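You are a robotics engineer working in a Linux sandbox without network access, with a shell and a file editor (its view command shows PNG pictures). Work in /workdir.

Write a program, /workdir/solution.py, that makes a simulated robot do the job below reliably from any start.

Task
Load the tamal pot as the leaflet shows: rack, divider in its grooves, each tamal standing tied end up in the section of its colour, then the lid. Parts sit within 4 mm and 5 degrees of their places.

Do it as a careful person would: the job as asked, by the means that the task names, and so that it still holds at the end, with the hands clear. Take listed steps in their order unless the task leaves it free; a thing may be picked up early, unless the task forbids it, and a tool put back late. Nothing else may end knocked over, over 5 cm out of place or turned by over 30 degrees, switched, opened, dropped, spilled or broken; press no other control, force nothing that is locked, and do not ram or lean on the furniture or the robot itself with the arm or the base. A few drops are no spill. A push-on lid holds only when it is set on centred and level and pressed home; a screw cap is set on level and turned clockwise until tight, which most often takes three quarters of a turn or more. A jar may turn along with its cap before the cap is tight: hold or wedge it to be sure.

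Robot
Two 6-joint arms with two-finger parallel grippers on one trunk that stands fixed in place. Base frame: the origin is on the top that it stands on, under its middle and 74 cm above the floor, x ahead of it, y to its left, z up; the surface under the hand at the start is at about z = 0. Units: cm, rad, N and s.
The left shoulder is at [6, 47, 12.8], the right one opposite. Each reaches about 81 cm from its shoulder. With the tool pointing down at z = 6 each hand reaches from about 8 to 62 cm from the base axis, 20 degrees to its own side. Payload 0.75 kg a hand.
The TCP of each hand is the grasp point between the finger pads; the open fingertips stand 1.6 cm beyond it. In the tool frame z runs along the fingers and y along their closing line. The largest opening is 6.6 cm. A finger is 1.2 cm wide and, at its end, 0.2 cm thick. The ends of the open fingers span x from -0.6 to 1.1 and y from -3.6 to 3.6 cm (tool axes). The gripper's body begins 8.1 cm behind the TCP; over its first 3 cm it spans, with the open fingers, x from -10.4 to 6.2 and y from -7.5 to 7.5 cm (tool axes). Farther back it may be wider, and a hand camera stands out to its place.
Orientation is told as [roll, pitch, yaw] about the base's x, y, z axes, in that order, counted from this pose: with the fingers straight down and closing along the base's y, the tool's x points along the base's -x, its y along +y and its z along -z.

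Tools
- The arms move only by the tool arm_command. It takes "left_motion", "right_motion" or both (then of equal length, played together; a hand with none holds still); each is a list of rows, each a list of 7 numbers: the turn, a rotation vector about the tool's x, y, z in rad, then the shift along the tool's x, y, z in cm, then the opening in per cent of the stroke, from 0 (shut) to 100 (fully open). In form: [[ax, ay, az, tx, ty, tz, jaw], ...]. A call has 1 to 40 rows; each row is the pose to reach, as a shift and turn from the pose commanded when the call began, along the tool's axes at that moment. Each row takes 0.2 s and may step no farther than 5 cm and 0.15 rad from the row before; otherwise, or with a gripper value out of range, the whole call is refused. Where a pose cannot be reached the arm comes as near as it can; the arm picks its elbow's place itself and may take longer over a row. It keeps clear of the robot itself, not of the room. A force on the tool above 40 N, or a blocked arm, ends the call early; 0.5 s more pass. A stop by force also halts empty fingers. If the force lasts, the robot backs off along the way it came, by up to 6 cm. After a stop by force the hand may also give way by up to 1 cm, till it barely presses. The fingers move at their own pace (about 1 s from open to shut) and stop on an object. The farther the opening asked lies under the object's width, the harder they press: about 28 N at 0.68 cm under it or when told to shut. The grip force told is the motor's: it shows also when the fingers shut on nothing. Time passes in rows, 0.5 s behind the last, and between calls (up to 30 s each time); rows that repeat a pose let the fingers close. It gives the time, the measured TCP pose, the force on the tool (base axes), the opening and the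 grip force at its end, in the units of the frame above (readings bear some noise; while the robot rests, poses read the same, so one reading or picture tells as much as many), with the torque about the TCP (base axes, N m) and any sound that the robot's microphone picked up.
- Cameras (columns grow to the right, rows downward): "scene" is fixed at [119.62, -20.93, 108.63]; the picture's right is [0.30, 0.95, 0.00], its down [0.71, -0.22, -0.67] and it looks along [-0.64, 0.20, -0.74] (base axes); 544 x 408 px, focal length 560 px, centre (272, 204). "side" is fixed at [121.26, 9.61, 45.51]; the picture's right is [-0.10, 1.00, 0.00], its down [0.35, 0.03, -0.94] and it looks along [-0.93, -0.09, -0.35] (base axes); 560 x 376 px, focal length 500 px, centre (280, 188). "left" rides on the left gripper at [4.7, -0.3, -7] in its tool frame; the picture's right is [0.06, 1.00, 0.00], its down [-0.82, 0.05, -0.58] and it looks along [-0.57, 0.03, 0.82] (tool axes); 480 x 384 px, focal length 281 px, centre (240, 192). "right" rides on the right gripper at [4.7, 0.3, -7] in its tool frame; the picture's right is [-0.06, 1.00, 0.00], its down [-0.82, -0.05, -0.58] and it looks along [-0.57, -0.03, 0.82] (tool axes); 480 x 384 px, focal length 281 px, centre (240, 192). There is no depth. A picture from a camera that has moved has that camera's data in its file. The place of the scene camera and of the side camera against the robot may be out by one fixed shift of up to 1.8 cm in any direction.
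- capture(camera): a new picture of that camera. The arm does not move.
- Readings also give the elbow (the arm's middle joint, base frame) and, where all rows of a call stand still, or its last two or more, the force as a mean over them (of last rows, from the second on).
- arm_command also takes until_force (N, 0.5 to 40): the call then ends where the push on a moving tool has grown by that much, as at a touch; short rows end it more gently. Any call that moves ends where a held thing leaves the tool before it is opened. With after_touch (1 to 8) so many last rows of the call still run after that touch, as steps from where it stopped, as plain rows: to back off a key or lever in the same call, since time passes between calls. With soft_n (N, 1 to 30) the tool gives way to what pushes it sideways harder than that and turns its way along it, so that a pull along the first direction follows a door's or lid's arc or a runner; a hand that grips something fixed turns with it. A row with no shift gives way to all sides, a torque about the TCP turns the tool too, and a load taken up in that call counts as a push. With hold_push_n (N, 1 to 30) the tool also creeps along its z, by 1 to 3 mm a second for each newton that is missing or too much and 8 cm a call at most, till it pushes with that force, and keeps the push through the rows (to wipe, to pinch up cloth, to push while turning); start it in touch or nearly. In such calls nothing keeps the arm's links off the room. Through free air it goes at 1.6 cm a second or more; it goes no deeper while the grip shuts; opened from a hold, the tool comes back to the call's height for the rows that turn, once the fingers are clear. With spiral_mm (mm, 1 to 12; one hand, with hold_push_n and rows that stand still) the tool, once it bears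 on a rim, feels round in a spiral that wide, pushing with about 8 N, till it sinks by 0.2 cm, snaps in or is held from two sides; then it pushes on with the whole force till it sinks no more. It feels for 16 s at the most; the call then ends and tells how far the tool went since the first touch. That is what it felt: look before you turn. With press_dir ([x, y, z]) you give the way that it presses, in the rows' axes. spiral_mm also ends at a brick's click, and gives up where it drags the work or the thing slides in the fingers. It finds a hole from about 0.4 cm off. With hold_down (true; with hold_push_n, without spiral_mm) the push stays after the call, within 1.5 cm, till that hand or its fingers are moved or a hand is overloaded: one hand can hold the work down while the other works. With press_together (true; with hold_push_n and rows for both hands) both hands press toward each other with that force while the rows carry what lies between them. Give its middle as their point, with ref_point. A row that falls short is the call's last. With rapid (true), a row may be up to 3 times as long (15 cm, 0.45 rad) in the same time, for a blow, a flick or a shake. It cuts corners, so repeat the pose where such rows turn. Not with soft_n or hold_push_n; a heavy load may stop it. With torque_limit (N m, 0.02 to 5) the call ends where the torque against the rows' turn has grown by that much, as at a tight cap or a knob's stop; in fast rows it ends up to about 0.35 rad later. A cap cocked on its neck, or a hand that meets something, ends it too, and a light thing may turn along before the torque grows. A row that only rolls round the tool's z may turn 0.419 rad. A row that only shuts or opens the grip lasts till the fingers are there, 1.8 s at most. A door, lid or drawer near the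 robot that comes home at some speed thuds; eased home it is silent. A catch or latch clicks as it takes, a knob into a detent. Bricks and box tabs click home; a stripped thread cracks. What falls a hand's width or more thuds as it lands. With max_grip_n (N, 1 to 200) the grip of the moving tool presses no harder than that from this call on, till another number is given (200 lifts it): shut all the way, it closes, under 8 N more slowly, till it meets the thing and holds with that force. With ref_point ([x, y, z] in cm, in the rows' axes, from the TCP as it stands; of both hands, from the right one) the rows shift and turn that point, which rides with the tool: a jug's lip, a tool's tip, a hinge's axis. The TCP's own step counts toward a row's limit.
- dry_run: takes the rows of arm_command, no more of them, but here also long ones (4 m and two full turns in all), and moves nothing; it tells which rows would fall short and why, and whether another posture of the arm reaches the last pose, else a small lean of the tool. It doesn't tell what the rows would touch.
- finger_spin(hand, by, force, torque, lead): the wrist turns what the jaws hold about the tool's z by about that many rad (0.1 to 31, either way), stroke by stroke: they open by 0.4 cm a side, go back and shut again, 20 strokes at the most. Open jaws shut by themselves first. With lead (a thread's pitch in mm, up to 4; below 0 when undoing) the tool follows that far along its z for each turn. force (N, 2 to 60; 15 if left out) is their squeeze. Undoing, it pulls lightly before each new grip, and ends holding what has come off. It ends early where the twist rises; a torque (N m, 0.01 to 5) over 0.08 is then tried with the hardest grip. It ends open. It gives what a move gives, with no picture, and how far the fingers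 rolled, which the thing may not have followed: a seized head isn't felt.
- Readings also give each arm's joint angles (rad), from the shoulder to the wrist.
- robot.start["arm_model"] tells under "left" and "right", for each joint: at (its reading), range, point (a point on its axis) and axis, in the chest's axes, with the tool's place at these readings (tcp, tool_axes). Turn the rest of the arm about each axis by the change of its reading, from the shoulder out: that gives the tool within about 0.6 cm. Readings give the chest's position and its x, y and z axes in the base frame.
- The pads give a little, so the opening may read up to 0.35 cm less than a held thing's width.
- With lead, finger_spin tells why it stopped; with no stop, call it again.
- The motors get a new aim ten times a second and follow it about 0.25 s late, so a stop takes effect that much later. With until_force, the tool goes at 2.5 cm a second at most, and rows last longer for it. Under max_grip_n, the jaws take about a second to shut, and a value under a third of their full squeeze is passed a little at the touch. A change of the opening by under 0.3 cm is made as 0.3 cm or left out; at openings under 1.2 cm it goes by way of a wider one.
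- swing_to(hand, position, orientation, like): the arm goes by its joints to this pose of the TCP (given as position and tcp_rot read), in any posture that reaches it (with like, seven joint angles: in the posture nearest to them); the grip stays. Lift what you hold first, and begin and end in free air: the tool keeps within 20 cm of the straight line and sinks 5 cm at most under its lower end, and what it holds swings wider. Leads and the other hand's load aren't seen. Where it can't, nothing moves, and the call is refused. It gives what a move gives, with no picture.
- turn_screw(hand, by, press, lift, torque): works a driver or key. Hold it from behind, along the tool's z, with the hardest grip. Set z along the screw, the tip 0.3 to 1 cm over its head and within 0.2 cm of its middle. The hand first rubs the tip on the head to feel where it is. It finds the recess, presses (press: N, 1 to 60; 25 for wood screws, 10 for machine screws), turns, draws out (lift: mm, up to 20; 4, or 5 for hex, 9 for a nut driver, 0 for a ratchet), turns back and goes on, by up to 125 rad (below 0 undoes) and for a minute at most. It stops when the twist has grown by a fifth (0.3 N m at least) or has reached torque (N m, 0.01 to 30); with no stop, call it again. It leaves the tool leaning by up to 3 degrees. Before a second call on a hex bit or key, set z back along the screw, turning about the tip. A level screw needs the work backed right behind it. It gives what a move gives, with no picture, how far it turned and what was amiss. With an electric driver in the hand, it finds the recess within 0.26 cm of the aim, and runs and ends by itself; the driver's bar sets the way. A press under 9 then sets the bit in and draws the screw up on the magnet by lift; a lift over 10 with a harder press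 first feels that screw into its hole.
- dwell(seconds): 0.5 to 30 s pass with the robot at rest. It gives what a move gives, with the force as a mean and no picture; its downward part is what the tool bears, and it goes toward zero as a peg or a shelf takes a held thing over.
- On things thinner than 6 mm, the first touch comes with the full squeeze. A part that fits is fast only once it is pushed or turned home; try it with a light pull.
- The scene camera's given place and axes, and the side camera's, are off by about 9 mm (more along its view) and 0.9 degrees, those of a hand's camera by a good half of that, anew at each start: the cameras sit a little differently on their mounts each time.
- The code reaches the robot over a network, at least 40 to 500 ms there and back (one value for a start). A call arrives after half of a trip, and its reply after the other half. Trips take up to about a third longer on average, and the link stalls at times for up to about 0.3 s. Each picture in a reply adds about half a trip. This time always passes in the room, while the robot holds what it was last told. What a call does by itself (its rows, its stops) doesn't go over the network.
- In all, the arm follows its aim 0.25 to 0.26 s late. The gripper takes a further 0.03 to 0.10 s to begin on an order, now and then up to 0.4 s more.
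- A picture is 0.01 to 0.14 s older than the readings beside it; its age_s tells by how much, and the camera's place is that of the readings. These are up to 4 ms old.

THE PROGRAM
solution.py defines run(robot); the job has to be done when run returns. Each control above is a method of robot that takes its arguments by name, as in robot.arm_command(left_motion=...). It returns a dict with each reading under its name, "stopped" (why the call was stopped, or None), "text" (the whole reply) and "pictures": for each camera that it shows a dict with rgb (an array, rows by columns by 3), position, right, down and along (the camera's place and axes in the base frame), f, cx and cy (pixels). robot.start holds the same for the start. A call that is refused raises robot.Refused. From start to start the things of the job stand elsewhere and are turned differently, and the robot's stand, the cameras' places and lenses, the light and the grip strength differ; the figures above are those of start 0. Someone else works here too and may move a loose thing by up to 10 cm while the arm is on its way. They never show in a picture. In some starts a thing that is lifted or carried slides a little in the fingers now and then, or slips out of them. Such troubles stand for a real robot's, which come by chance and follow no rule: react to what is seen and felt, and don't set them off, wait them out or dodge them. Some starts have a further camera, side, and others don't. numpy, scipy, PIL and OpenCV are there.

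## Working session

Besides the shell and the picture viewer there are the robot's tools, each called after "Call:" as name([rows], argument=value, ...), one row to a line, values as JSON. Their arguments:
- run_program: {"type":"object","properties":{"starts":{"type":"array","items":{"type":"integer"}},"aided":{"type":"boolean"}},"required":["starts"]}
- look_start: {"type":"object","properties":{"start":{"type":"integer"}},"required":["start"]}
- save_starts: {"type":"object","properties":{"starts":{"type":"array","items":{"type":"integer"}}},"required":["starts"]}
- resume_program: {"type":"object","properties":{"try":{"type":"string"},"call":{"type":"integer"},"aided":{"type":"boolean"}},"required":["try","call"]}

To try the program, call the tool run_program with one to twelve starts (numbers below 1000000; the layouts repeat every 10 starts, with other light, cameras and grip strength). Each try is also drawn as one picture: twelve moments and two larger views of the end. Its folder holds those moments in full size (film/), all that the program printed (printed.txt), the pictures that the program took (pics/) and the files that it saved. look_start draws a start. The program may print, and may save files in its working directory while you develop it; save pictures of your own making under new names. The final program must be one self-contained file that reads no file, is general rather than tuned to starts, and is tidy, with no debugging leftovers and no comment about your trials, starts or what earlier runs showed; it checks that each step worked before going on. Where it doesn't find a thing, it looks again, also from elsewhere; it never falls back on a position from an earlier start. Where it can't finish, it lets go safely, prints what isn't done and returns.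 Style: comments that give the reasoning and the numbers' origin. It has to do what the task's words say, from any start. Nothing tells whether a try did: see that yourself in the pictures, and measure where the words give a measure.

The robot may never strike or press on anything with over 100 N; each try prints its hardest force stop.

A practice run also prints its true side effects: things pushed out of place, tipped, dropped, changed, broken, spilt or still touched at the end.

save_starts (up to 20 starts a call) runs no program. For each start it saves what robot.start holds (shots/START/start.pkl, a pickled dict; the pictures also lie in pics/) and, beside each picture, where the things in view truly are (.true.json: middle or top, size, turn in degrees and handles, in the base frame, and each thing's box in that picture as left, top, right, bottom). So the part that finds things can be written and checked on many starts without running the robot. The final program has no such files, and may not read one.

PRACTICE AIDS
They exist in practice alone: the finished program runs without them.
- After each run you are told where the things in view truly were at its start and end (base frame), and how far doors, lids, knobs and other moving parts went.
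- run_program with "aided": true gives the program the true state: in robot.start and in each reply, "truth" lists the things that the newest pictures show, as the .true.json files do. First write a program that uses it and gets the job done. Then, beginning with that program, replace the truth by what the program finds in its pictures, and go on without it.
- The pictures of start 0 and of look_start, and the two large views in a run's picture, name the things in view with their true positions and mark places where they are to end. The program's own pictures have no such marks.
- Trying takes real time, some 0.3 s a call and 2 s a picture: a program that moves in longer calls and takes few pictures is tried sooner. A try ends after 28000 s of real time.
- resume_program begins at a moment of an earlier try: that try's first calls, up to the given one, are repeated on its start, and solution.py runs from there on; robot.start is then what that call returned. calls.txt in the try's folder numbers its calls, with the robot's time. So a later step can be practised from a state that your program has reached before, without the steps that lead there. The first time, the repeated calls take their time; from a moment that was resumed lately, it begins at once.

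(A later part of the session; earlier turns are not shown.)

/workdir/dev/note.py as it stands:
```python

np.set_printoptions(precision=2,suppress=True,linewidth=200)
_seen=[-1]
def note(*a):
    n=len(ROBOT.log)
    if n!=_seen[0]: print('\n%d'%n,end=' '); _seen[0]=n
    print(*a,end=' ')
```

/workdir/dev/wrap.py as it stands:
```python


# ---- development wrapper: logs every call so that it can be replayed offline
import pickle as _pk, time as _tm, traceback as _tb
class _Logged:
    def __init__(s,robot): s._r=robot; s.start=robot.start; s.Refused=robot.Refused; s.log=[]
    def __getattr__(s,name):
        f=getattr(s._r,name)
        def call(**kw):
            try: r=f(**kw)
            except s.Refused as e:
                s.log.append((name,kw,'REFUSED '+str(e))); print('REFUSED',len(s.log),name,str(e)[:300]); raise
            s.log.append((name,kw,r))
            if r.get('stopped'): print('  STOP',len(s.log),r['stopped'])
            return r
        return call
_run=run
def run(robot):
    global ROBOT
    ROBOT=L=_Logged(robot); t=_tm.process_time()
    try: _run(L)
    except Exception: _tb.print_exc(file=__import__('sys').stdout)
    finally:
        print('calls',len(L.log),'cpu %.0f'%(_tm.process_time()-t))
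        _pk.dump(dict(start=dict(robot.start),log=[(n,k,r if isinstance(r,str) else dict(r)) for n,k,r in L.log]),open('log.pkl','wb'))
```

```bash
cd /workdir && ls && ls src dev runs && wc -l src/* && cat mk.sh && cat src/p1_geom.py src/p2_state.py
```

```text
dev
mk.sh
mont.py
pics
runs
shots
solution.py
src
start0
summ.py
tmp
dev:
dims.py
e1.py
e2.py
edg.py
explib.py
kin.py
lib.py
mount.pkl
note.py
replay.py
t1.py
t10.py
t11.py
t12.py
t13.py
t2.py
t3.py
t4.py
t5.py
t6.py
t7.py
t8.py
t9.py
util.py
v1.py
v2.py
v3.py
v4.py
v5.py
v6.py
v7.py
v8.py
v9.py
wrap.py
x1.py
x2.py
x3.py
x4.py
x5.py
xlib.py

runs:
002_start9
003_start9
004_start4
005_start4
006_start5
007_start5
008_start5
009_start5
010_start5
011_start5
012_start5
013_start5
014_start5

src:
p1_geom.py
p2_state.py
p3_shapes.py
p4_sight.py
p5_arm.py
p6_plan.py
p7_job.py
  132 src/p1_geom.py
  127 src/p2_state.py
  329 src/p3_shapes.py
  310 src/p4_sight.py
  144 src/p5_arm.py
  133 src/p6_plan.py
  330 src/p7_job.py
 1505 total
#!/bin/sh
# mk.sh [file...]: sources + given files + logging wrapper
cd /workdir; cat src/p[1-9]*.py "$@" dev/note.py dev/wrap.py > solution.py
import itertools

import cv2
import numpy as np
from scipy.spatial.transform import Rotation

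UP = np.array([0.0, 0.0, 1.0])
FINGERS_DOWN = np.diag([-1.0, 1.0, -1.0])   # the tool's axes at roll, pitch and yaw 0
BOARD = 1.2                                 # height of the work board's top


class Failed(Exception):
    """A step did not work; it may be begun anew."""


# ---------------------------------------------------------------- geometry

def turn(v):
    """Rotation matrix of a rotation vector."""
    return cv2.Rodrigues(np.asarray(v, float))[0]


def turn_z(degrees):
    return turn(UP * np.radians(degrees))


def turn_vector(R):
    return Rotation.from_matrix(R).as_rotvec()


def heading(degrees):
    return turn_z(degrees)[:, 0]


def bearing(v):
    return np.degrees(np.arctan2(v[1], v[0]))


def wrap(degrees, period=360.0):
    return (degrees + period / 2) % period - period / 2


def norm(v):
    return np.linalg.norm(v, axis=-1)


def unit(v):
    return v / np.maximum(norm(v), 1e-9)[..., None]


class Pose:
    """Axes R (as columns) and origin t; a @ b chains two poses, a(points) maps points."""

    def __init__(self, R=np.eye(3), t=(0, 0, 0)):
        self.R, self.t = np.array(R, float), np.array(t, float)

    def __matmul__(self, other):
        return Pose(self.R @ other.R, self(other.t))

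    def __call__(self, points):
        return np.asarray(points, float) @ self.R.T + self.t

    def inverse(self):
        return Pose(self.R.T, -self.R.T @ self.t)

    def shifted(self, by):
        return Pose(self.R, self.t + by)

    def toward(self, other, part):
        """The pose that part of the way to another."""
        return Pose(self.R @ turn(turn_vector(self.R.T @ other.R) * part), self.t + (other.t - self.t) * part)

    @property
    def yaw(self):
        return bearing(self.R[:, 0])

    @property
    def tilt(self):
        return np.degrees(np.arccos(np.clip(self.R[2, 2], -1, 1)))


def nearest_rotation(M):
    u, _, vt = np.linalg.svd(M)
    return u @ vt


def tool_axes(yaw, lean):
    """Fingers down and leaning toward the heading yaw; the closing line stays level."""
    return turn_z(yaw) @ turn([0, -np.radians(lean), 0]) @ FINGERS_DOWN


def tool_reading(reply, side):
    R = Rotation.from_euler("xyz", reply[side + "_tcp_rot"]).as_matrix()
    return Pose(R @ FINGERS_DOWN, reply[side + "_position"])


class Chain:
    """An arm's six joints (the robot lists a seventh that never turns), from its own model."""
    JOINTS = [0, 1, 3, 4, 5, 6]

    def __init__(self, start, side):
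        model = start["arm_model"][side]
        chest = Pose(np.array(start["chest axes"]).T, start["chest position"])
        self.at = np.array(model["at"])[self.JOINTS]
        self.low, self.high = np.array(model["range"])[self.JOINTS].T
        self.points = chest(np.array(model["point"])[self.JOINTS])
        self.axes = unit(np.array(model["axis"])[self.JOINTS] @ chest.R.T)
        self.tool = chest @ Pose(nearest_rotation(np.array(model["tool_axes"]).T), model["tcp"])
        self.shoulder, self.wrist = self.points[1], self.tool.inverse()(self.points[4])
        self.length = norm(self.points[2] - self.points[1]) + norm(self.points[4] - self.points[2])

    def forward(self, q):
        """The tool's pose, and each joint's place and axis."""
        R, t = np.eye(3), np.zeros(3)
        points, axes = np.empty((6, 3)), np.empty((6, 3))
        for j in range(6):
            points[j], axes[j] = R @ self.points[j] + t, R @ self.axes[j]
            R = R @ turn(self.axes[j] * (q[j] - self.at[j]))
            t = points[j] - R @ self.points[j]
        return Pose(R, t) @ self.tool, points, axes

    def inverse(self, pose, q):
        """Joint angles near q that reach the pose, or None. A radian weighs as much as the hand's 20 cm."""
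        for _ in range(30):
            now, points, axes = self.forward(q)
            miss = np.r_[pose.t - now.t, 20 * turn_vector(pose.R @ now.R.T)]
            if np.abs(miss).max() < 0.005:
                return q
            J = np.vstack([np.cross(axes, now.t - points).T, 20 * axes.T])
            step = np.linalg.solve(J.T @ J + 0.2 * np.eye(6), J.T @ miss)
            q = np.clip(q + step * min(1, 0.5 / np.abs(step).max()), self.low, self.high)
        return None


# ---------------------------------------------------------------- what is known, and how well

class Belief:
    """One Gaussian over all unknowns: the joints' errors, the cameras' seats and the things' poses.

    Every picture refines it (an iterated Kalman filter), so looking at a thing of known shape
    both finds that thing and calibrates the arm that carries the camera.
    """

    def __init__(self):
        self.x, self.P = np.zeros(0), np.zeros((0, 0))

    def add(self, spread):
        block = slice(len(self.x), len(self.x) + len(spread))
        self.x, self.P = np.pad(self.x, (0, len(spread))), np.pad(self.P, (0, len(spread)))
        self.forget(block, spread)
        return block

    def forget(self, block, spread):
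        self.x[block], self.P[block], self.P[:, block] = 0, 0, 0
        self.P[block, block] = np.diag(np.square(spread))

    def fade(self, block, keep, spread):
        """Let a block drift: it keeps that share of its value and tends toward the given spread."""
        self.x[block] *= keep
        self.P[block] *= keep
        self.P[:, block] *= keep
        self.P[block, block] += np.diag(np.square(spread)) * (1 - keep ** 2)


def spread_of(shift, tilt, yaw):
    """Spreads of a pose from cm (one number, or x, y and z) and degrees."""
    return np.r_[np.broadcast_to(shift, 3), np.radians([tilt, tilt, yaw])]


class Frame:
    """An uncertain pose in the room, or on its parent: a hand or another frame."""

    def __init__(self, belief, pose, spread, parent=None):
        self.belief, self.block = belief, belief.add(spread)
        self.seat(pose, spread, parent)

    def seat(self, pose, spread, parent=None):
        self.guess, self.parent = pose, parent
        self.belief.forget(self.block, spread)

    def loosen(self, spread):
        self.belief.P[self.block, self.block] += np.diag(np.square(spread))

    @property
    def local(self):
        x = self.belief.x[self.block]
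        return Pose(turn(x[3:]) @ self.guess.R, self.guess.t + x[:3])

    @property
    def pose(self):
        return self.locate()[0]

    def locate(self):
        """The pose in the room, and the twist (turn, shift at the origin) that each unknown gives it."""
        above, twists = self.parent.locate() if self.parent else (Pose(), np.zeros((6, len(self.belief.x))))
        pose = above @ self.local
        twists[:, self.block] = np.block([[np.zeros((3, 3)), above.R], [above.R, np.cross(pose.t, above.R.T).T]])
        return pose, twists


class Hand:
    """Where a hand truly is, given its motors' readings q.

    The tool lies up to 6 degrees from where it is read. That is modelled per joint as a fixed
    offset, a sag that grows with the weight's lever, and a rest that holds only near one posture.
    """
    OFFSET = np.radians([1.0, 1.5, 1.5, 2.0, 2.0, 2.0])
    SAG = np.radians([0.01, 0.02, 0.03, 0.08, 0.08, 0.01])      # per cm of lever
    REST = np.radians([0.12, 0.15, 0.2, 0.4, 0.4, 0.3])

    def __init__(self, belief, start, side):
        self.belief, self.side, self.chain = belief, side, Chain(start, side)
        self.offset, self.sag, self.rest = (belief.add(s) for s in (self.OFFSET, self.SAG, self.REST))
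        self.q = self.chain.at
        self.read(start)
        self.mount = tool_reading(start, side).inverse() @ camera_reading(start["pictures"][side])
        # The camera sits about 3.3 mm and a third of a degree off its given place, in each axis.
        self.camera = Frame(belief, self.mount, spread_of(0.35, 0.35, 0.35), self)

    def read(self, reply):
        self.gap = reply[self.side + "_finger_gap"]
        self.follow(tool_reading(reply, self.side), np.array(reply[self.side + "_joint angles"])[Chain.JOINTS])

    def follow(self, tool, q):
        """Take the angles from the tool's reading, which has more digits than theirs."""
        exact = self.chain.inverse(tool, q)
        q = q if exact is None else exact
        self.belief.fade(self.rest, np.exp(-norm(q - self.q) / 2.0), self.REST)
        self.q = q

    def levers(self, q):
        """Gravity's lever about each joint; the weight is taken to lie at the last joint."""
        _, points, axes = self.chain.forward(q)
        return np.sum(np.cross(points[5] - points, -UP) * axes, axis=1)

    def errors(self, q):
        x = self.belief.x
        return x[self.offset] + x[self.sag] * self.levers(q) + x[self.rest]

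    def locate(self):
        pose, points, axes = self.chain.forward(self.q + self.errors(self.q))
        per_joint = np.vstack([axes.T, np.cross(points, axes).T])
        twists = np.zeros((6, len(self.belief.x)))
        twists[:, self.offset] = twists[:, self.rest] = per_joint
        twists[:, self.sag] = per_joint * self.levers(self.q)
        return pose, twists

    @property
    def pose(self):
        return self.locate()[0]

    def angles_for(self, pose, near):
        """The motor readings at which the tool truly has this pose, or None."""
        q = self.chain.inverse(pose, near)
        return None if q is None else q - self.errors(q - self.errors(q))


def camera_reading(data):
    return Pose(nearest_rotation(np.array([data["right"], data["down"], data["along"]]).T), data["position"])
```

```bash
cd /workdir && cat src/p3_shapes.py
```

```text
# ---------------------------------------------------------------- the things' shapes

# How a piece of outline shows. For the steps, "inside" is the side away from its outward vector.
# The last three are no edges but patches of a husk's colour.
ANY, DARK, BRIGHT, REDDISH, GREENISH, LINE, DOT, GREEN, RED, PINK = range(10)
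COLOURS = ("green", "red", "pink")          # the leaflet's order; also anticlockwise round the pot


class Outline:
    """Points of a thing's outline with their tangent, outward vector, kind and the curve they belong to."""

    def __init__(self, curves):
        self.points, self.tangents, self.outward = (
            np.vstack([np.broadcast_to(c[k], c[0].shape) for c in curves]) for k in range(3))
        self.kind = np.concatenate([np.full(len(c[0]), c[3]) for c in curves])
        self.curve = np.concatenate([np.full(len(c[0]), i) for i, c in enumerate(curves)])

    def keep(self, mask):
        for name, value in vars(self).items():
            setattr(self, name, value[mask])
        return self


def ring(radius, z, angles):
    a = np.radians(angles)
    return np.c_[radius * np.cos(a), radius * np.sin(a), np.full(len(a), z)]


def arc(radius, z, count, out, up, kind, start=0.0, end=360.0):
    """A level arc; its outward vector has the parts out (radial) and up."""
    angles = start + (end - start) * (np.arange(count) + 0.5) / count
    return ring(radius, z, angles), ring(1, 0, angles + 90), ring(out, up, angles), kind


def stroke(a, b, count, outward, kind):
    a, b = np.array(a, float), np.array(b, float)
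    return a + (b - a) * (np.arange(count)[:, None] + 0.5) / count, b - a, np.array(outward, float), kind


def dots(points, kind=DOT):
    return np.array(points, float), np.array([1.0, 0, 0]), np.array([0, 1.0, 0]), kind


def flanks(eye, radius, low, high, count, kind):
    """The two sides of an upright cylinder, as seen from the eye."""
    half = np.degrees(np.arccos(min(1.0, radius / norm(eye[:2]))))
    sides = [heading(bearing(eye) + sign * half) for sign in (-1, 1)]
    return [stroke(radius * s + low * UP, radius * s + high * UP, count, s, kind) for s in sides]


def facing(eye, radius):
    """The span of bearings in which the outer side of an upright cylinder faces the eye."""
    half = np.degrees(np.arccos(min(1.0, radius / norm(eye[:2]))))
    return bearing(eye) - half, bearing(eye) + half


class Thing:
    """A thing of known shape. Its origin is the middle of its foot.

    Its dimensions were measured once from hand-camera pictures; where it stands is never assumed.
    TUBES (radius, bottom, top), DISCS (radius, height) and PLATES (bearing, length, height) lie
    just inside its surface and tell what it hides from view. BULK (x, y, top, radius) lists
    upright cylinders that cover it, for the arms to avoid.
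    """
    TUBES = DISCS = PLATES = BULK = ()
    SYMMETRY = 0.0          # the turn after which it looks the same; 0 for a round thing
    SPAN = 7.0              # how far out the marks lie that show its turn
    GIRTH = 6.0             # two things' middles stand at least the sum of this apart
    GROUND = BOARD
    ROUGH = 0.04            # how far its true outline strays from the one drawn here
    SCORE, SHARE = 0.3, 0.45    # the least that a true sighting reaches in the search and in the fit

    def __init__(self, name):
        self.name, self.frame = name, None

    @property
    def pose(self):
        return self.frame.pose

    def hides(self, eye, points):
        ray = points - eye
        hidden = np.zeros(len(points), bool)

        def cut(s):
            s = np.nan_to_num(s, nan=-1.0, posinf=-1.0, neginf=-1.0)
            return (s > 0) & ((1 - s) * norm(ray) > 0.3), eye + s[:, None] * ray

        with np.errstate(divide="ignore", invalid="ignore"):
            for radius, low, high in self.TUBES:
                a, b = np.sum(ray[:, :2] ** 2, axis=1), ray[:, :2] @ eye[:2]
                root = np.sqrt(b ** 2 - a * (eye[:2] @ eye[:2] - radius ** 2))
                for s in ((-b - root) / a, (-b + root) / a):
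                    before, at = cut(s)
                    hidden |= before & (at[:, 2] > low) & (at[:, 2] < high)
            for radius, z in self.DISCS:
                before, at = cut((z - eye[2]) / ray[:, 2])
                hidden |= before & (norm(at[:, :2]) < radius)
            for angle, length, high in self.PLATES:
                along, across = heading(angle), heading(angle + 90)
                before, at = cut(-(eye @ across) / (ray @ across))
                hidden |= before & (at @ along > 0) & (at @ along < length) & (at[:, 2] > 0) & (at[:, 2] < high)
        return hidden


class Part(Thing):
    """A thing that goes into the pot, and how it is handled."""
    PINCH = HOLD_YAW = None     # the point between the pads, and the hand's heading, in its own frame
    HOLD_TURNS = range(0, 360, 15)      # turns of that grip which are as good
    LEANS = (15, 25, 35, 45)    # of the hand, the best first
    WIDTH = OPENING = None      # the fingers' gap on it, and on the way there and back
    FORCE = 200.0               # no limit
    HOVER, LIFT = 4.5, 2.5      # straight down onto it from above its top, and straight up with it
    ENTRY = REST = None         # its foot's height in the pot's frame: clear of all in the way, and at home
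    STAGES = ()                 # (height, radius of circling) of the steps in between
    PAD = np.array([0.4, 0.0, 0.4])     # the middle of the pads, in the tool's frame

    def holds(self):
        """Tool poses in its frame, each with its lean's rank."""
        for turned, (rank, lean) in itertools.product(self.HOLD_TURNS, enumerate(self.LEANS)):
            R = tool_axes(self.HOLD_YAW, lean)
            yield Pose(turn_z(turned)) @ Pose(R, self.PINCH - R @ self.PAD), rank

    def seats(self, yaw):
        """Its right poses in the pot's frame, for a part that now has that yaw there."""
        return [Pose(turn_z(yaw + by), self.REST * UP) for by in (0, -60, 60)]

    def is_home(self, pose):
        """The task allows 4 mm and 5 degrees; a little is left for the measuring error."""
        return norm(pose.t[:2]) < 0.34 and abs(pose.t[2] - self.REST) < 0.3 and pose.tilt < 3


class Pot(Thing):
    """x points to the middle of the green band; the grooves lie midway between the bands."""
    SYMMETRY = 360.0
    HEIGHT, BEAD, BEAD_Z, FLOOR = 11.5, 8.93, 11.44, 0.4
    BAND_R, BAND_LOW, BAND_HIGH, BAND_HALF = 8.49, 9.05, 11.29, 45.1
    TUBES = ((8.65, 0.0, 11.5),)
    BULK = [(*p, 1.0) for p in ring(9.4, 11.6, np.arange(0, 360, 10))] + [(x, y, 10.5, 2) for x in (-2, 2) for y in (-10, 10)]

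    def outline(self, eye):
        curves = [arc(self.BEAD, self.BEAD_Z, 60, 1, 0, ANY)]
        for k, colour in enumerate(COLOURS):
            kind = GREENISH if colour == "green" else REDDISH
            start, end = 120 * k - self.BAND_HALF, 120 * k + self.BAND_HALF
            curves += [arc(self.BAND_R, self.BAND_HIGH, 18, 0, 1, kind, start, end),
                       arc(self.BAND_R, self.BAND_LOW, 18, 0, -1, kind, start, end)]
            for angle, side in ((start, -90), (end, 90)):
                at = self.BAND_R * heading(angle)
                curves.append(stroke(at + (self.BAND_LOW + 0.3) * UP, at + (self.BAND_HIGH - 0.3) * UP, 4,
                                     heading(angle + side), kind))
        outline = Outline(curves)
        # A band shows only from well inside its wall's plane.
        square_on = np.sum(unit(eye - outline.points) * -unit(outline.points * [1, 1, 0]), axis=1) > 0.15
        return outline.keep(square_on | (outline.curve == 0))


class Rack(Part):
    SYMMETRY = 60.0
    DECK, RADIUS, POST, HEIGHT = 2.64, 7.78, 0.4, 12.5
    HOLES = (2.17, 4.19, 6.21)      # rings of 6, 12 and 18
    TUBES, DISCS = ((0.38, 2.6, 12.4),), ((7.6, 2.55),)
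    BULK = ((0, 0, DECK, RADIUS), (0, 0, HEIGHT, POST))
    PINCH, HOLD_YAW, WIDTH, OPENING = (0, 0, 11.0), 0, 0.72, 3.2
    ENTRY, STAGES, REST = 12.8, ((6.5, 0.0), (1.6, 0.0)), Pot.FLOOR

    def outline(self, eye):
        holes = [ring(r, self.DECK, np.arange(0, 360, 60 / (k + 1))) for k, r in enumerate(self.HOLES)]
        return Outline([dots(np.vstack(holes)), arc(self.RADIUS, self.DECK, 30, 1, 0, ANY)]
                       + flanks(eye, self.POST, 6.0, self.HEIGHT - 0.5, 6, ANY))


class Divider(Part):
    """x runs along a vane."""
    SYMMETRY, GIRTH = 120.0, 2.0
    LENGTH, VANE, HUB, HEIGHT = 8.46, 7.4, 0.88, 9.2
    TUBES, PLATES = ((0.8, 0.0, 9.15),), tuple((a, 8.35, 7.3) for a in (0, 120, 240))
    BULK = [(0, 0, HEIGHT, HUB)] + [(*p, 0.6) for r in range(2, 9) for p in ring(r, 7.4, (0, 120, 240))]
    # Flat pads on a vane fix its turn, which the round hub would not.
    PINCH, HOLD_YAW, HOLD_TURNS, LEANS, WIDTH, OPENING = (2.3, 0, 6.7), 180, (0, 120, 240), (25, 30, 20, 35, 15), 0.16, 2.2
    # The hub meets the post at 12.9, the vanes meet the rim at 11.5 and the grooves at 9.95, each with
    # about 1.2 mm of play. That is the arm's own scatter, so it circles while it sinks.
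    ENTRY, STAGES, REST = 13.8, ((12.1, 0.1), (10.9, 0.1), (9.0, 0.1), (4.2, 0.0)), Pot.FLOOR + Rack.DECK

    def seats(self, yaw):
        return [Pose(turn_z(groove), self.REST * UP) for groove in (60, 180, 300)]

    def is_home(self, pose):
        return super().is_home(pose) and abs(wrap(pose.yaw - 60, 120)) < 3

    def outline(self, eye):
        curves = [dots([self.HEIGHT * UP]), arc(self.HUB, self.HEIGHT, 10, 1, 0, BRIGHT)]
        curves += flanks(eye, self.HUB, self.VANE + 0.2, self.HEIGHT - 0.3, 3, ANY)
        for angle in (0, 120, 240):
            way, across = heading(angle), heading(angle + 90)
            face = 0.1 * across * np.sign(eye @ across)
            tip = self.LENGTH * way
            curves += [stroke(1.2 * way + self.VANE * UP, tip + self.VANE * UP, 12, across, LINE),
                       stroke(tip + 0.3 * UP, tip + (self.VANE - 0.3) * UP, 8, way, ANY),
                       stroke(way + face, tip + face, 8, -UP, ANY)]
        return Outline(curves)


class Lid(Part):
    FLANGE, FLANGE_Z, FOOT, SHOULDER, SHOULDER_Z = 8.82, 1.17, 8.14, 7.61, 4.08
    KNOB, KNOB_LOW, HEIGHT = 1.48, 6.12, 7.42
    TUBES, DISCS = ((7.8, 1.2, 2.5), (7.5, 2.5, 4.0), (1.2, 6.2, 7.3)), ((7.5, 3.95), (4.0, 5.0), (1.2, 7.3))
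    BULK = ((0, 0, SHOULDER_Z + 0.4, FLANGE), (0, 0, 5.4, 5.5), (0, 0, HEIGHT, KNOB))
    PINCH, HOLD_YAW, LEANS, WIDTH, OPENING = (0, 0, 6.8), 0, (25, 35, 45, 50, 55, 60), 2.9, 5.0
    ENTRY, STAGES, REST = 14.8, ((12.2, 0.0),), Pot.HEIGHT - FLANGE_Z

    def outline(self, eye):
        near = facing(eye, self.KNOB)
        return Outline([arc(self.FLANGE, self.FLANGE_Z, 48, 1, 0, ANY),
                        arc(self.FOOT, self.FLANGE_Z, 48, 1, 0, ANY),
                        arc(self.SHOULDER, self.SHOULDER_Z, 48, 1, 0, ANY),
                        arc(self.KNOB, self.KNOB_LOW, 8, 1, -1, DARK, *near),
                        arc(self.KNOB, self.HEIGHT, 10, 1, 1, DARK, near[1], near[0] + 360)]
                       + flanks(eye, self.KNOB, self.KNOB_LOW + 0.2, self.HEIGHT - 0.2, 3, DARK))


class Tamal(Part):
    """x runs along the wider side. All sections are rounded boxes of the same proportions."""
    SYMMETRY, SPAN, GIRTH, ROUGH, SCORE = 180.0, 0.5, 1.3, 0.09, 0.2
    HEIGHT, FRILL, TIE, TIE_Z, SLIM = 10.2, 1.24, 0.93, 8.93, np.array([1.0, 0.85, 1.0])
    PROFILE = ((0.0, 1.5), (0.8, 1.66), (2.5, 1.7), (4.5, 1.65), (6.0, 1.6), (7.0, 1.48), (7.6, 1.34), (8.8, 0.87))
    POCKET = 2.0            # how deep it stands in the tray
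    TUBES, DISCS = ((1.25, 0.3, 6.8), (0.7, 6.8, 10.0)), ((1.05, 10.1), (1.2, 6.6))
    BULK = ((0, 0, 7.5, 1.7), (0, 0, 10.3, 1.35))
    # It is held by its frill, across the wider side, which leaves room for its neighbours in a row.
    # The fingertips stay above the sloping shoulder, and the force below the 7 N that dent food.
    PINCH, HOLD_YAW, HOLD_TURNS, LEANS = (0, 0, 9.55), 90, (0, 180), (15, 20, 10, 25, 30, 0, 35)
    WIDTH, OPENING, FORCE, HOVER, LIFT = 2.65, 3.8, 4.5, 3.5, 11.5
    ENTRY, STAGES, REST = 14.6, ((4.3, 0.0),), Divider.REST
    # The leaflet's row of three, from the section's middle line; about 5 mm from each other and the vanes.
    SLOTS = ((4.62, -3.42), (3.9, 0.0), (4.62, 3.42))

    def __init__(self, colour):
        super().__init__(colour + " tamal")
        self.colour, self.kind = colour, GREENISH if colour == "green" else REDDISH
        self.in_tray, self.section, self.slot = True, Pose(turn_z(120 * COLOURS.index(colour))), None
        # The body's skin as a grid, by height and bearing, from PROFILE's heights and half widths.
        z = np.linspace(0, self.PROFILE[-1][0], 15)[:, None, None]
        section = ring(1, 0, np.arange(0, 360, 12))
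        section *= self.SLIM * np.sum(np.abs(section) ** 2.6, axis=1, keepdims=True) ** (-1 / 2.6)
        self.skin = np.interp(z, *np.array(self.PROFILE).T) * section + z * UP
        self.normals = unit(np.cross(np.roll(self.skin, -1, 1) - np.roll(self.skin, 1, 1), np.gradient(self.skin, axis=0)))

    def seats(self, yaw):
        return [self.section @ Pose(turn_z(by), (*self.slot, self.REST)) for by in (0, 180)]

    def is_home(self, pose):
        foot = self.section.inverse()(pose.t)
        return abs(bearing(foot)) < 55 and norm(foot[:2]) < 7.5 and abs(foot[2] - self.REST) < 0.7 and pose.tilt < 6

    def outline(self, eye):
        skin, normals = self.skin, self.normals
        square = np.sum(normals * (eye - skin), axis=-1)
        # The flanks lie where the skin turns away from the eye.
        next_skin, next_normals, next_square = (np.roll(a, -1, 1) for a in (skin, normals, square))
        curves = []
        for crossing in ((square > 0) & (next_square <= 0), (square <= 0) & (next_square > 0)):
            part = (square[crossing] / (square - next_square)[crossing])[:, None]
            points = skin[crossing] + part * (next_skin - skin)[crossing]
            outward = normals[crossing] + part * (next_normals - normals)[crossing]
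            curves.append((points, np.cross(outward, eye - points), outward, self.kind))
        front, near = square[0] > 0.3 * norm(eye), bearing(eye)
        curves.append((skin[0, front], np.cross(normals[0, front], UP), -UP, self.kind))
        for points, *rest in (arc(self.TIE, self.TIE_Z, 6, 0, 1, self.kind, near - 55, near + 55),
                              arc(self.FRILL, self.HEIGHT, 16, 1, 0, self.kind)):
            curves.append((points * self.SLIM, *rest))
        shown = square[2:-2, ::3] > 0.3 * square[2:-2].max(axis=1, keepdims=True).clip(0)
        curves.append(dots(skin[2:-2, ::3][shown][::2], GREEN + COLOURS.index(self.colour)))
        outline = Outline(curves)
        # The frill's edge doesn't show against the tamal's own husk.
        lost = (outline.curve == 4) & self.hides(eye, outline.points + 12 * unit(outline.points - eye))
        return outline.keep(~lost & (outline.points[:, 2] > self.POCKET * self.in_tray - 0.1))


class Leaflet(Thing):
    """An A3 sheet that leans back from its lower edge; x points out of its face. It is only to be avoided."""
    SYMMETRY, SPAN, GIRTH, GROUND, ROUGH, SCORE = 360.0, 21.0, 0.0, 0.0, 0.6, 0.27
    TOP = np.array([-13.5, 0.0, 26.5])
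    # Its drawings are dark ovals: place across and up the sheet, half width, half height.
    DRAWINGS = ([(y, 22.0, 2.5, 3.0) for y in (-15, -5, 5, 15)] + [(y, 13.2, 2.5, 3.0) for y in (-15, -5, 5)]
                + [(-10, 5.0, 3.1, 3.8), (10, 4.7, 3.4, 3.4)])
    BULK = [(-13.5 * k / 5, y, 26.5 * k / 5 + 1.5, 2.5) for k in range(1, 6) for y in range(-21, 22, 3)]

    def outline(self, eye):
        sheet = np.array([[0, 1, 0], unit(self.TOP), [0, 0, 0]])
        left, right = -self.SPAN * sheet[0], self.SPAN * sheet[0]
        curves = [stroke(left + self.TOP, right + self.TOP, 12, self.TOP, BRIGHT)]
        curves += [stroke(end, end + self.TOP, 8, end, BRIGHT) for end in (left, right)]
        points, tangents, outward, _ = arc(1, 0, 6, 1, 0, DARK)
        for across, up, width, height in self.DRAWINGS:
            curves.append(((points * [width, height, 0] + [across, up, 0]) @ sheet, tangents @ sheet, outward @ sheet, DARK))
        outline = Outline(curves)
        return outline.keep(np.full(len(outline.points), unit(eye) @ np.cross(sheet[0], sheet[1]) > 0.35))


class Fingers(Thing):
    """The fingers' outline in the tool's frame: the hand camera's yardstick for its own seat."""
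    # Corners of the finger at +y, with y from its gripping face: the tip's two ends, then points up
    # the edge on the camera's side and up the far edge.
    TIP_NEAR, TIP_FAR, EDGE_NEAR, EDGE_FAR = (0.96, 0.0, 1.5), (-0.02, 0.0, 1.5), (1.61, 1.55, -1.5), (-1.62, 0.44, -2.9)
    TIP_THICK = 0.17

    def __init__(self, hand):
        super().__init__("fingers")
        self.frame = hand

    def corners(self, points, side):
        return (np.array(points, float) + [0, self.frame.gap / 2, 0]) * [1, side, 1]

    def outline(self, eye):
        curves = []
        for side in (-1, 1):
            near, far, up_near, up_far = self.corners([self.TIP_NEAR, self.TIP_FAR, self.EDGE_NEAR, self.EDGE_FAR], side)
            curves += [stroke(near + [0, side * self.TIP_THICK, 0], up_near, 14, (1, 0, 1), DARK),
                       stroke(near, far, 5, (0, -side, 0), DARK), stroke(far, up_far, 14, (0, -side, 0), DARK)]
        return Outline(curves)

    def solids(self):
        """Convex pieces that cover what the camera sees of the fingers."""
        blade = [self.TIP_NEAR, self.TIP_FAR, (0.96, 0.2, 1.5), (2.1, 2.7, -3.6), (2.1, 0.5, -3.6),
                 (-3.6, 0.9, -8.0), (-3.6, 6.0, -8.0), (0.0, 6.0, -6.0)]
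        knuckle = [(x, y, z) for x, z in ((2.75, -3.3), (3.1, -4.6), (0.0, -7.5)) for y in (0.55, 4.0)]
        return [self.corners(piece, side) for piece in (blade, knuckle) for side in (-1, 1)]
```

```bash
cd /workdir && cat src/p4_sight.py
```

```text
# ---------------------------------------------------------------- pictures

def sample(image, at):
    """Bilinear samples at pixel places (..., n, 2)."""
    at = np.asarray(at, np.float32)
    flat = at.reshape(-1, at.shape[-2], 2)
    values = cv2.remap(image, flat[..., 0], flat[..., 1], cv2.INTER_LINEAR, borderMode=cv2.BORDER_REPLICATE)
    return values.reshape(*at.shape[:-1], -1)


def blur(image, sigma):
    return cv2.GaussianBlur(image, (0, 0), sigma)


def step_strength(slope, kind):
    """How much a slope of (grey, blush, warmth) along the outward normal looks like that kind of step."""
    if kind == ANY:
        return norm(slope)
    channel, sign = {DARK: (0, 1), BRIGHT: (0, -1), REDDISH: (1, -1), GREENISH: (1, 1)}[kind]
    return sign * slope[..., channel]


class Picture:
    # Grey; blush, which is about zero on steel and on wood whatever the light's cast, above zero on
    # red and pink and below on green; and warmth, which tells wood from steel.
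    CHANNELS = np.array([[0.33, 0.34, 0.33], [0.85, -1.35, 0.5], [0.7, 0.0, -0.7]], np.float32)
    FAINT = 0.008       # the least slope per pixel that is not grain, with mid grey at 0.5

    def __init__(self, data, camera, fingers=None):
        self.camera, self.fingers = camera, fingers
        self.f, self.centre = data["f"], np.array([data["cx"], data["cy"]]) - 0.5
        self.rgb = data["rgb"].astype(np.float32) / 255
        self.size = np.array(self.rgb.shape[1::-1])
        self.channels = blur(self.rgb @ self.CHANNELS.T, 0.6) * np.float32(0.75 / np.percentile(self.rgb, 90))
        self.maps = {}

    def pixels(self, seen):
        """Pixel places of points in the camera's own frame."""
        return self.f * seen[..., :2] / np.maximum(seen[..., 2:], 0.3) + self.centre

    def project(self, points):
        return self.pixels(self.camera.pose.inverse()(points))

    def clear(self, at, margin=4):
        """Which pixel places lie in the picture and off the fingers."""
        if "clear" not in self.maps:
            free = np.zeros(self.size[::-1], np.uint8)
            free[1:-1, 1:-1] = 1
            for solid in self.fingers.solids() if self.fingers else ():
                hull = cv2.convexHull(self.pixels(self.camera.local.inverse()(solid)).astype(np.int32))
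                cv2.fillConvexPoly(free, hull, 0)
            self.maps["clear"] = cv2.erode(free, np.ones((2 * margin + 1,) * 2, np.uint8)) > 0
        return self.maps["clear"][self.cells(at)]

    def cells(self, at):
        column, row = np.moveaxis(np.clip(np.rint(at), 0, self.size - 1).astype(int), -1, 0)
        return row, column

    def husk(self, kind):
        """From 0 to 1: how much each pixel has that husk's colour. Ratios of channels don't change with shade."""
        if ("husk", kind) not in self.maps:
            logs = np.log(blur(self.rgb, 1.0) + 0.02)
            blush, warmth = logs @ self.CHANNELS[1], logs[..., 0] - logs[..., 2]
            # Typical blush and warmth: green -0.36 and 0.5, red 0.6 and 1.2, pink 0.28 and 0.4, wood 0 and 0.5.
            margin = {GREEN: np.minimum(-0.17 - blush, warmth / 2), RED: np.minimum(blush - 0.25, (warmth - 0.78) / 2),
                      PINK: np.minimum(blush - 0.12, (0.78 - warmth) / 2)}[kind]
            self.maps["husk", kind] = np.clip(0.5 + margin / 0.12, 0, 1)
        return self.maps["husk", kind]

    def darkness(self, radius):
        """How much darker each pixel is than all that surrounds it at a little over that radius."""
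        size = 2 * int(np.ceil(1.3 * radius + 1.5)) + 1
        if ("dark", size) not in self.maps:
            grey = blur(self.channels[..., 0], max(0.5, 0.3 * radius))
            around = cv2.morphologyEx(grey, cv2.MORPH_CLOSE, cv2.getStructuringElement(cv2.MORPH_ELLIPSE, (size, size)))
            self.maps["dark", size] = 1 - grey / (around + 1e-3)
        return self.maps["dark", size]

    def likeness(self, kind, direction, slack):
        """From 0 to 1: an outline of that kind, with its normal in that sixteenth, passes within slack pixels."""
        if kind >= GREEN:
            return self.husk(kind)
        if (kind, direction, slack) not in self.maps:
            if "slopes" not in self.maps:
                soft = blur(self.channels, 0.7)
                self.maps["slopes"] = [cv2.Sobel(soft, -1, *d, scale=0.125) for d in ((1, 0), (0, 1))]
            c, s = heading(direction * 22.5)[:2].astype(np.float32)
            dx, dy = self.maps["slopes"]
            if kind == DOT:
                match = np.clip(self.darkness(direction) / 0.3, 0, 1)
            elif kind == LINE:
                grey = self.channels[..., 0]
                sides = [cv2.warpAffine(grey, np.float32([[1, 0, k * c], [0, 1, k * s]]), self.size) for k in (-2.5, 2.5)]
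                ends = [cv2.warpAffine(grey, np.float32([[1, 0, -k * s], [0, 1, k * c]]), self.size) for k in (-1.5, 1.5)]
                match = np.clip((np.minimum(*ends) - np.maximum(*sides)) / 0.05, 0, 1)
            else:
                across, along = step_strength(c * dx + s * dy, kind), step_strength(c * dy - s * dx, kind)
                match = np.maximum(across, 0) ** 2 / (across ** 2 + 6 * along ** 2 + (1.5 * self.FAINT) ** 2)
            self.maps[kind, direction, slack] = cv2.dilate(match, np.ones((2 * slack + 1,) * 2, np.uint8))
        return self.maps[kind, direction, slack]

    def find_edges(self, at, normals, kinds, reach):
        """For each place, the offset along its normal to the best edge of its kind, and that edge's strength."""
        offsets = np.arange(-reach - 2.5, reach + 2.6, 0.5)
        line = at[:, None] + offsets[None, :, None] * normals[:, None]
        beside = normals[:, None, ::-1] * [1, -1]
        profile = sum(sample(self.channels, line + k * beside) for k in (-1.5, 0, 1.5)) / 3
        slope = (profile[:, 7:-3] - profile[:, 3:-7]) / 2
        strength = np.zeros(slope.shape[:2])
        for kind in set(kinds):
            if kind == LINE:
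                grey = profile[kinds == kind, :, 0]
                middle, left, right = grey[:, 5:-5], grey[:, :-10], grey[:, 10:]
                strength[kinds == kind] = (middle - (left + right) / 2) / 2 * (middle > np.maximum(left, right))
            else:
                strength[kinds == kind] = step_strength(slope[kinds == kind], kind)
        offsets = offsets[6:-6]
        before, peak, after = strength[:, :-2], strength[:, 1:-1], strength[:, 2:]
        # Of several edges, a nearer one may be fainter.
        merit = np.where((peak >= before) & (peak > after), peak, 0) * np.exp(-(offsets / reach) ** 2)
        best = np.arange(len(at)), merit.argmax(axis=1)
        between = 0.25 * (before[best] - after[best]) / np.minimum(before[best] - 2 * peak[best] + after[best], -1e-9)
        return offsets[best[1]] + between, np.where(merit[best] > 0, peak[best], 0)

    def find_dots(self, at, radius):
        """The middle of the dark spot at each place, and how dark it is."""
        darkness = self.darkness(np.median(radius))
        steps = np.linspace(-1, 1, 11)
        disc = np.array([p for p in itertools.product(steps, steps) if np.hypot(*p) <= 1])
        window = disc * (1.2 * radius + 2)[:, None, None]
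        for _ in range(4):
            values = sample(darkness, at[:, None] + window)[..., 0]
            depth = values.max(axis=1)
            weight = np.maximum(values - 0.35 * depth[:, None], 0) + 1e-9
            at = at + np.einsum("nk,nkc->nc", weight, window) / weight.sum(axis=1)[:, None]
        return at, depth


class Sight:
    """Finds things in pictures by their outlines, and feeds what it measures to the belief."""
    HOLE = 0.35         # radius of the rack's holes, and about that of the hub's bore

    def __init__(self, belief, things, arms):
        self.belief, self.things, self.arms = belief, things, arms

    def visible(self, picture, thing, pose):
        """The part of the thing's outline, at that pose, which nothing known hides."""
        eye = picture.camera.pose.t
        outline = thing.outline(pose.inverse()(eye))
        hidden = thing.hides(pose.inverse()(eye), outline.points)
        for other in self.things:
            if other is not thing:
                into = other.pose.inverse()
                hidden |= other.hides(into(eye), into(pose(outline.points)))
        for arm in self.arms:
            if arm.fingers is not picture.fingers:
                rays, balls = pose(outline.points) - eye, arm.balls(arm.hand.q, arm.hand.gap)
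                along = unit(rays) @ (balls[:, :3] - eye).T
                beside = norm(balls[:, :3] - eye) ** 2 - along ** 2
                hidden |= np.any((beside < (0.85 * balls[:, 3]) ** 2) & (along > 0) & (along < norm(rays)[:, None]), axis=1)
        return outline.keep(~hidden)

    @staticmethod
    def drawn(picture, outline, pose):
        """The outline's pixel places, outward normals and depths."""
        seen = picture.camera.pose.inverse() @ pose
        points = seen(outline.points)
        at = picture.pixels(points)
        along = unit(picture.pixels(seen(outline.points + 0.01 * unit(outline.tangents))) - at)
        normals = along[:, ::-1] * [1, -1]
        outward = picture.pixels(seen(outline.points + 0.01 * outline.outward)) - at
        return at, normals * np.where(np.sum(normals * outward, axis=1) < 0, -1, 1)[:, None], points[:, 2]

    def scores(self, picture, thing, pose, shifts, slack):
        """How well the outline matches at each shift of that pose, from 0 to 1."""
        outline = self.visible(picture, thing, pose)
        if not len(outline.points):
            return np.zeros(len(shifts))
        _, normals, depth = self.drawn(picture, outline, pose)
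        at = picture.project(pose(outline.points)[:, None] + shifts)
        clear = np.ones(at.shape[:2], bool) if thing is picture.fingers else picture.clear(at)
        rows, columns = picture.cells(at)
        directions = np.rint(np.degrees(np.arctan2(normals[:, 1], normals[:, 0])) / 22.5).astype(int)
        directions %= np.where(np.isin(outline.kind, (ANY, LINE)), 8, 16)
        sizes = np.clip(np.rint(self.HOLE * picture.f / np.maximum(depth, 1)), 1, 12).astype(int)
        directions = np.where(outline.kind < DOT, directions, sizes)
        match = np.zeros(clear.shape)
        for kind, direction in set(zip(outline.kind, directions)):
            i = (outline.kind == kind) & (directions == direction)
            match[i] = picture.likeness(kind, direction, slack)[rows[i], columns[i]] * clear[i]
        # A few points that match by chance must not beat a whole outline.
        edge = outline.kind < GREEN
        score = match[edge].sum(axis=0) / (clear[edge].sum(axis=0) + 0.15 * edge.sum() + 8)
        return score if edge.all() else score * (match[~edge].sum(axis=0) + 0.5) / (clear[~edge].sum(axis=0) + 1)

    def search(self, picture, thing, pose, reach, swing=0.0, coarse=False, taken=()):
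        """The best match within reach (cm) and swing (degrees) of a standing pose: (score, pose)."""
        per_pixel = norm(pose.t - picture.camera.pose.t) / picture.f
        while True:
            slack = int(np.clip(np.ceil(reach / per_pixel / 25), 1, 4)) + (coarse and thing.SYMMETRY == 360)
            step = 1.5 * slack * per_pixel
            line = np.arange(-np.ceil(reach / step), np.ceil(reach / step) + 1) * step
            shifts = np.array([(x, y, 0) for x in line for y in line if np.hypot(x, y) <= reach + step])
            turn_step = np.degrees(1.3 * step / thing.SPAN)
            yaws = np.linspace(-swing, swing, 2 * int(np.ceil(swing / turn_step)) + 1)
            poses = [Pose(turn_z(yaw) @ pose.R, pose.t) for yaw in yaws]
            table = np.array([self.scores(picture, thing, p, shifts, slack) for p in poses])
            for other in taken:
                table[:, norm((pose.t + shifts - other.pose.t)[:, :2]) < thing.GIRTH + other.GIRTH] = 0
            # Slack makes the top flat; its middle is the answer.
            i, j = np.unravel_index(table.argmax(), table.shape)
            near = (table >= 0.97 * table[i, j]) & (norm(shifts - shifts[j]) < 2.5 * step) \
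                & (np.abs(np.arange(len(yaws)) - i) <= 2)[:, None]
            rows, columns = np.nonzero(near)
            pose = Pose(turn_z(yaws[rows].mean()) @ pose.R, pose.t + shifts[columns].mean(axis=0))
            if slack == 1 or coarse:
                return table[i, j], pose
            reach, swing = 3 * step, min(swing, 2 * turn_step)

    def scan(self, picture, thing, centre, reach, yaw=0.0, count=3):
        """The best separate matches of a standing thing anywhere within reach of a place, best first."""
        eye = picture.camera.pose.t
        tile = min(reach, 0.11 * norm(centre - eye) + 2)
        line = np.arange(-np.ceil(reach / tile), np.ceil(reach / tile) + 1) * 1.4 * tile
        places = np.array([(centre[0] + x, centre[1] + y, thing.GROUND) for x in line for y in line
                           if np.hypot(x, y) < reach + 0.3 * tile])
        at = picture.project(places + 4 * UP)
        edge = 0.7 * picture.f * tile / norm(places - eye)[:, None]
        in_view = np.all((at > -edge) & (at < picture.size + edge), axis=1)
        taken = [other for other in self.things if other is not thing]
        found = [self.search(picture, thing, Pose(turn_z(yaw), place), tile, thing.SYMMETRY / 2, True, taken) for place in places[in_view]]
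        found = sorted(found, key=lambda match: -match[0])[:2 * count]
        found = [self.search(picture, thing, pose, 0.15 * tile, min(thing.SYMMETRY, 60 / thing.SPAN), taken=taken)
                 for _, pose in found]
        best = []
        for score, pose in sorted(found, key=lambda match: -match[0]):
            if all(norm(pose.t - other.t) > 3 for _, other in best):
                best.append((score, pose))
        return best[:count]

    def measure(self, picture, thing, pose, reach):
        """Pair outline points with what is found within reach (pixels) of them."""
        outline = self.visible(picture, thing, pose)
        at, _, depth = self.drawn(picture, outline.keep(outline.kind < GREEN), pose)
        if thing is picture.fingers:
            outline.keep(np.all((at > 4) & (at < picture.size - 5), axis=1))
        else:
            outline.keep(picture.clear(at) & (depth > 1))
        at, normals, depth = self.drawn(picture, outline, pose)
        edge, dot = outline.kind != DOT, outline.kind == DOT
        found, good = at.copy(), np.zeros(len(at), bool)
        if edge.any():
            offset, strength = picture.find_edges(at[edge], normals[edge], outline.kind[edge], reach)
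            found[edge] += offset[:, None] * normals[edge]
            good[edge] = strength > picture.FAINT
        if dot.any():
            found[dot], darkness = picture.find_dots(at[dot], self.HOLE * picture.f / depth[dot])
            good[dot] = darkness > 0.15
        # A dot is measured twice, along both axes of the picture.
        rows = np.r_[np.flatnonzero(good), np.flatnonzero(good & dot)]
        normals[dot] = [1, 0]
        normals = normals[rows]
        normals[good.sum():] = [0, 1]
        return dict(thing=thing, points=outline.points[rows], found=found[rows], normals=normals,
                    curve=outline.curve[rows], dot=dot[rows], expected=len(at) + dot.sum(),
                    near=np.maximum(1.2, thing.ROUGH * picture.f / depth[rows]))

    def misses(self, picture, pairs):
        """The pixel misses of the pairs, and how each unknown would shrink them."""
        camera, camera_twists = picture.camera.locate()
        pose, twists = pairs["thing"].frame.locate()
        points = pose(pairs["points"])
        seen = camera.inverse()(points)
        normals = pairs["normals"]
        miss = np.sum((pairs["found"] - picture.pixels(seen)) * normals, axis=1)
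        way = np.c_[normals, -np.sum(normals * seen[:, :2], axis=1) / seen[:, 2]] * picture.f / seen[:, 2:]
        way = way @ camera.R.T
        return miss, np.c_[np.cross(points, way), way] @ (twists - camera_twists)

    def fit(self, picture, thing, pose):
        """Update the belief from a thing's outline near that pose.

        Gives the share of the outline that matches, and by how many spreads the belief had to move.
        """
        belief = self.belief
        prior, certainty = belief.x.copy(), np.linalg.inv(belief.P)
        for reach, tolerance in ((5.0, 4.0), (3.0, 1.5), (2.0, 1.0)):
            pairs = self.measure(picture, thing, pose, reach)
            if len(pairs["points"]) < 12:
                return 0.0, 0.0
            for iteration in range(4):
                miss, J = self.misses(picture, pairs)
                # The guess may lie far from the belief, so at first no pair counts as an outlier.
                trust = np.ones(len(miss)) if reach == 5.0 and iteration == 0 else 1 / (1 + (miss / tolerance) ** 2) ** 2
                weight = trust / np.where(pairs["dot"], 0.4, 0.6) ** 2
                A = certainty + J.T @ (weight[:, None] * J)
                b = certainty @ (prior - belief.x) + J.T @ (weight * miss)
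                # Blur shifts a whole edge alike, by some 0.4 pixels: many points on it don't average that out.
                for curve in set(pairs["curve"][~pairs["dot"]]):
                    w = weight * (pairs["curve"] == curve)
                    common = 1 / (w.sum() + 1 / 0.4 ** 2)
                    A -= common * np.outer(w @ J, w @ J)
                    b -= common * (w @ J) * (w @ miss)
                belief.x += np.linalg.solve(A, b)
            pose = thing.pose
        belief.P = np.linalg.inv(A)
        share = np.sum(np.abs(self.misses(picture, pairs)[0]) < pairs["near"]) / (pairs["expected"] + 4)
        return share, np.sqrt((belief.x - prior) @ certainty @ (belief.x - prior))
```

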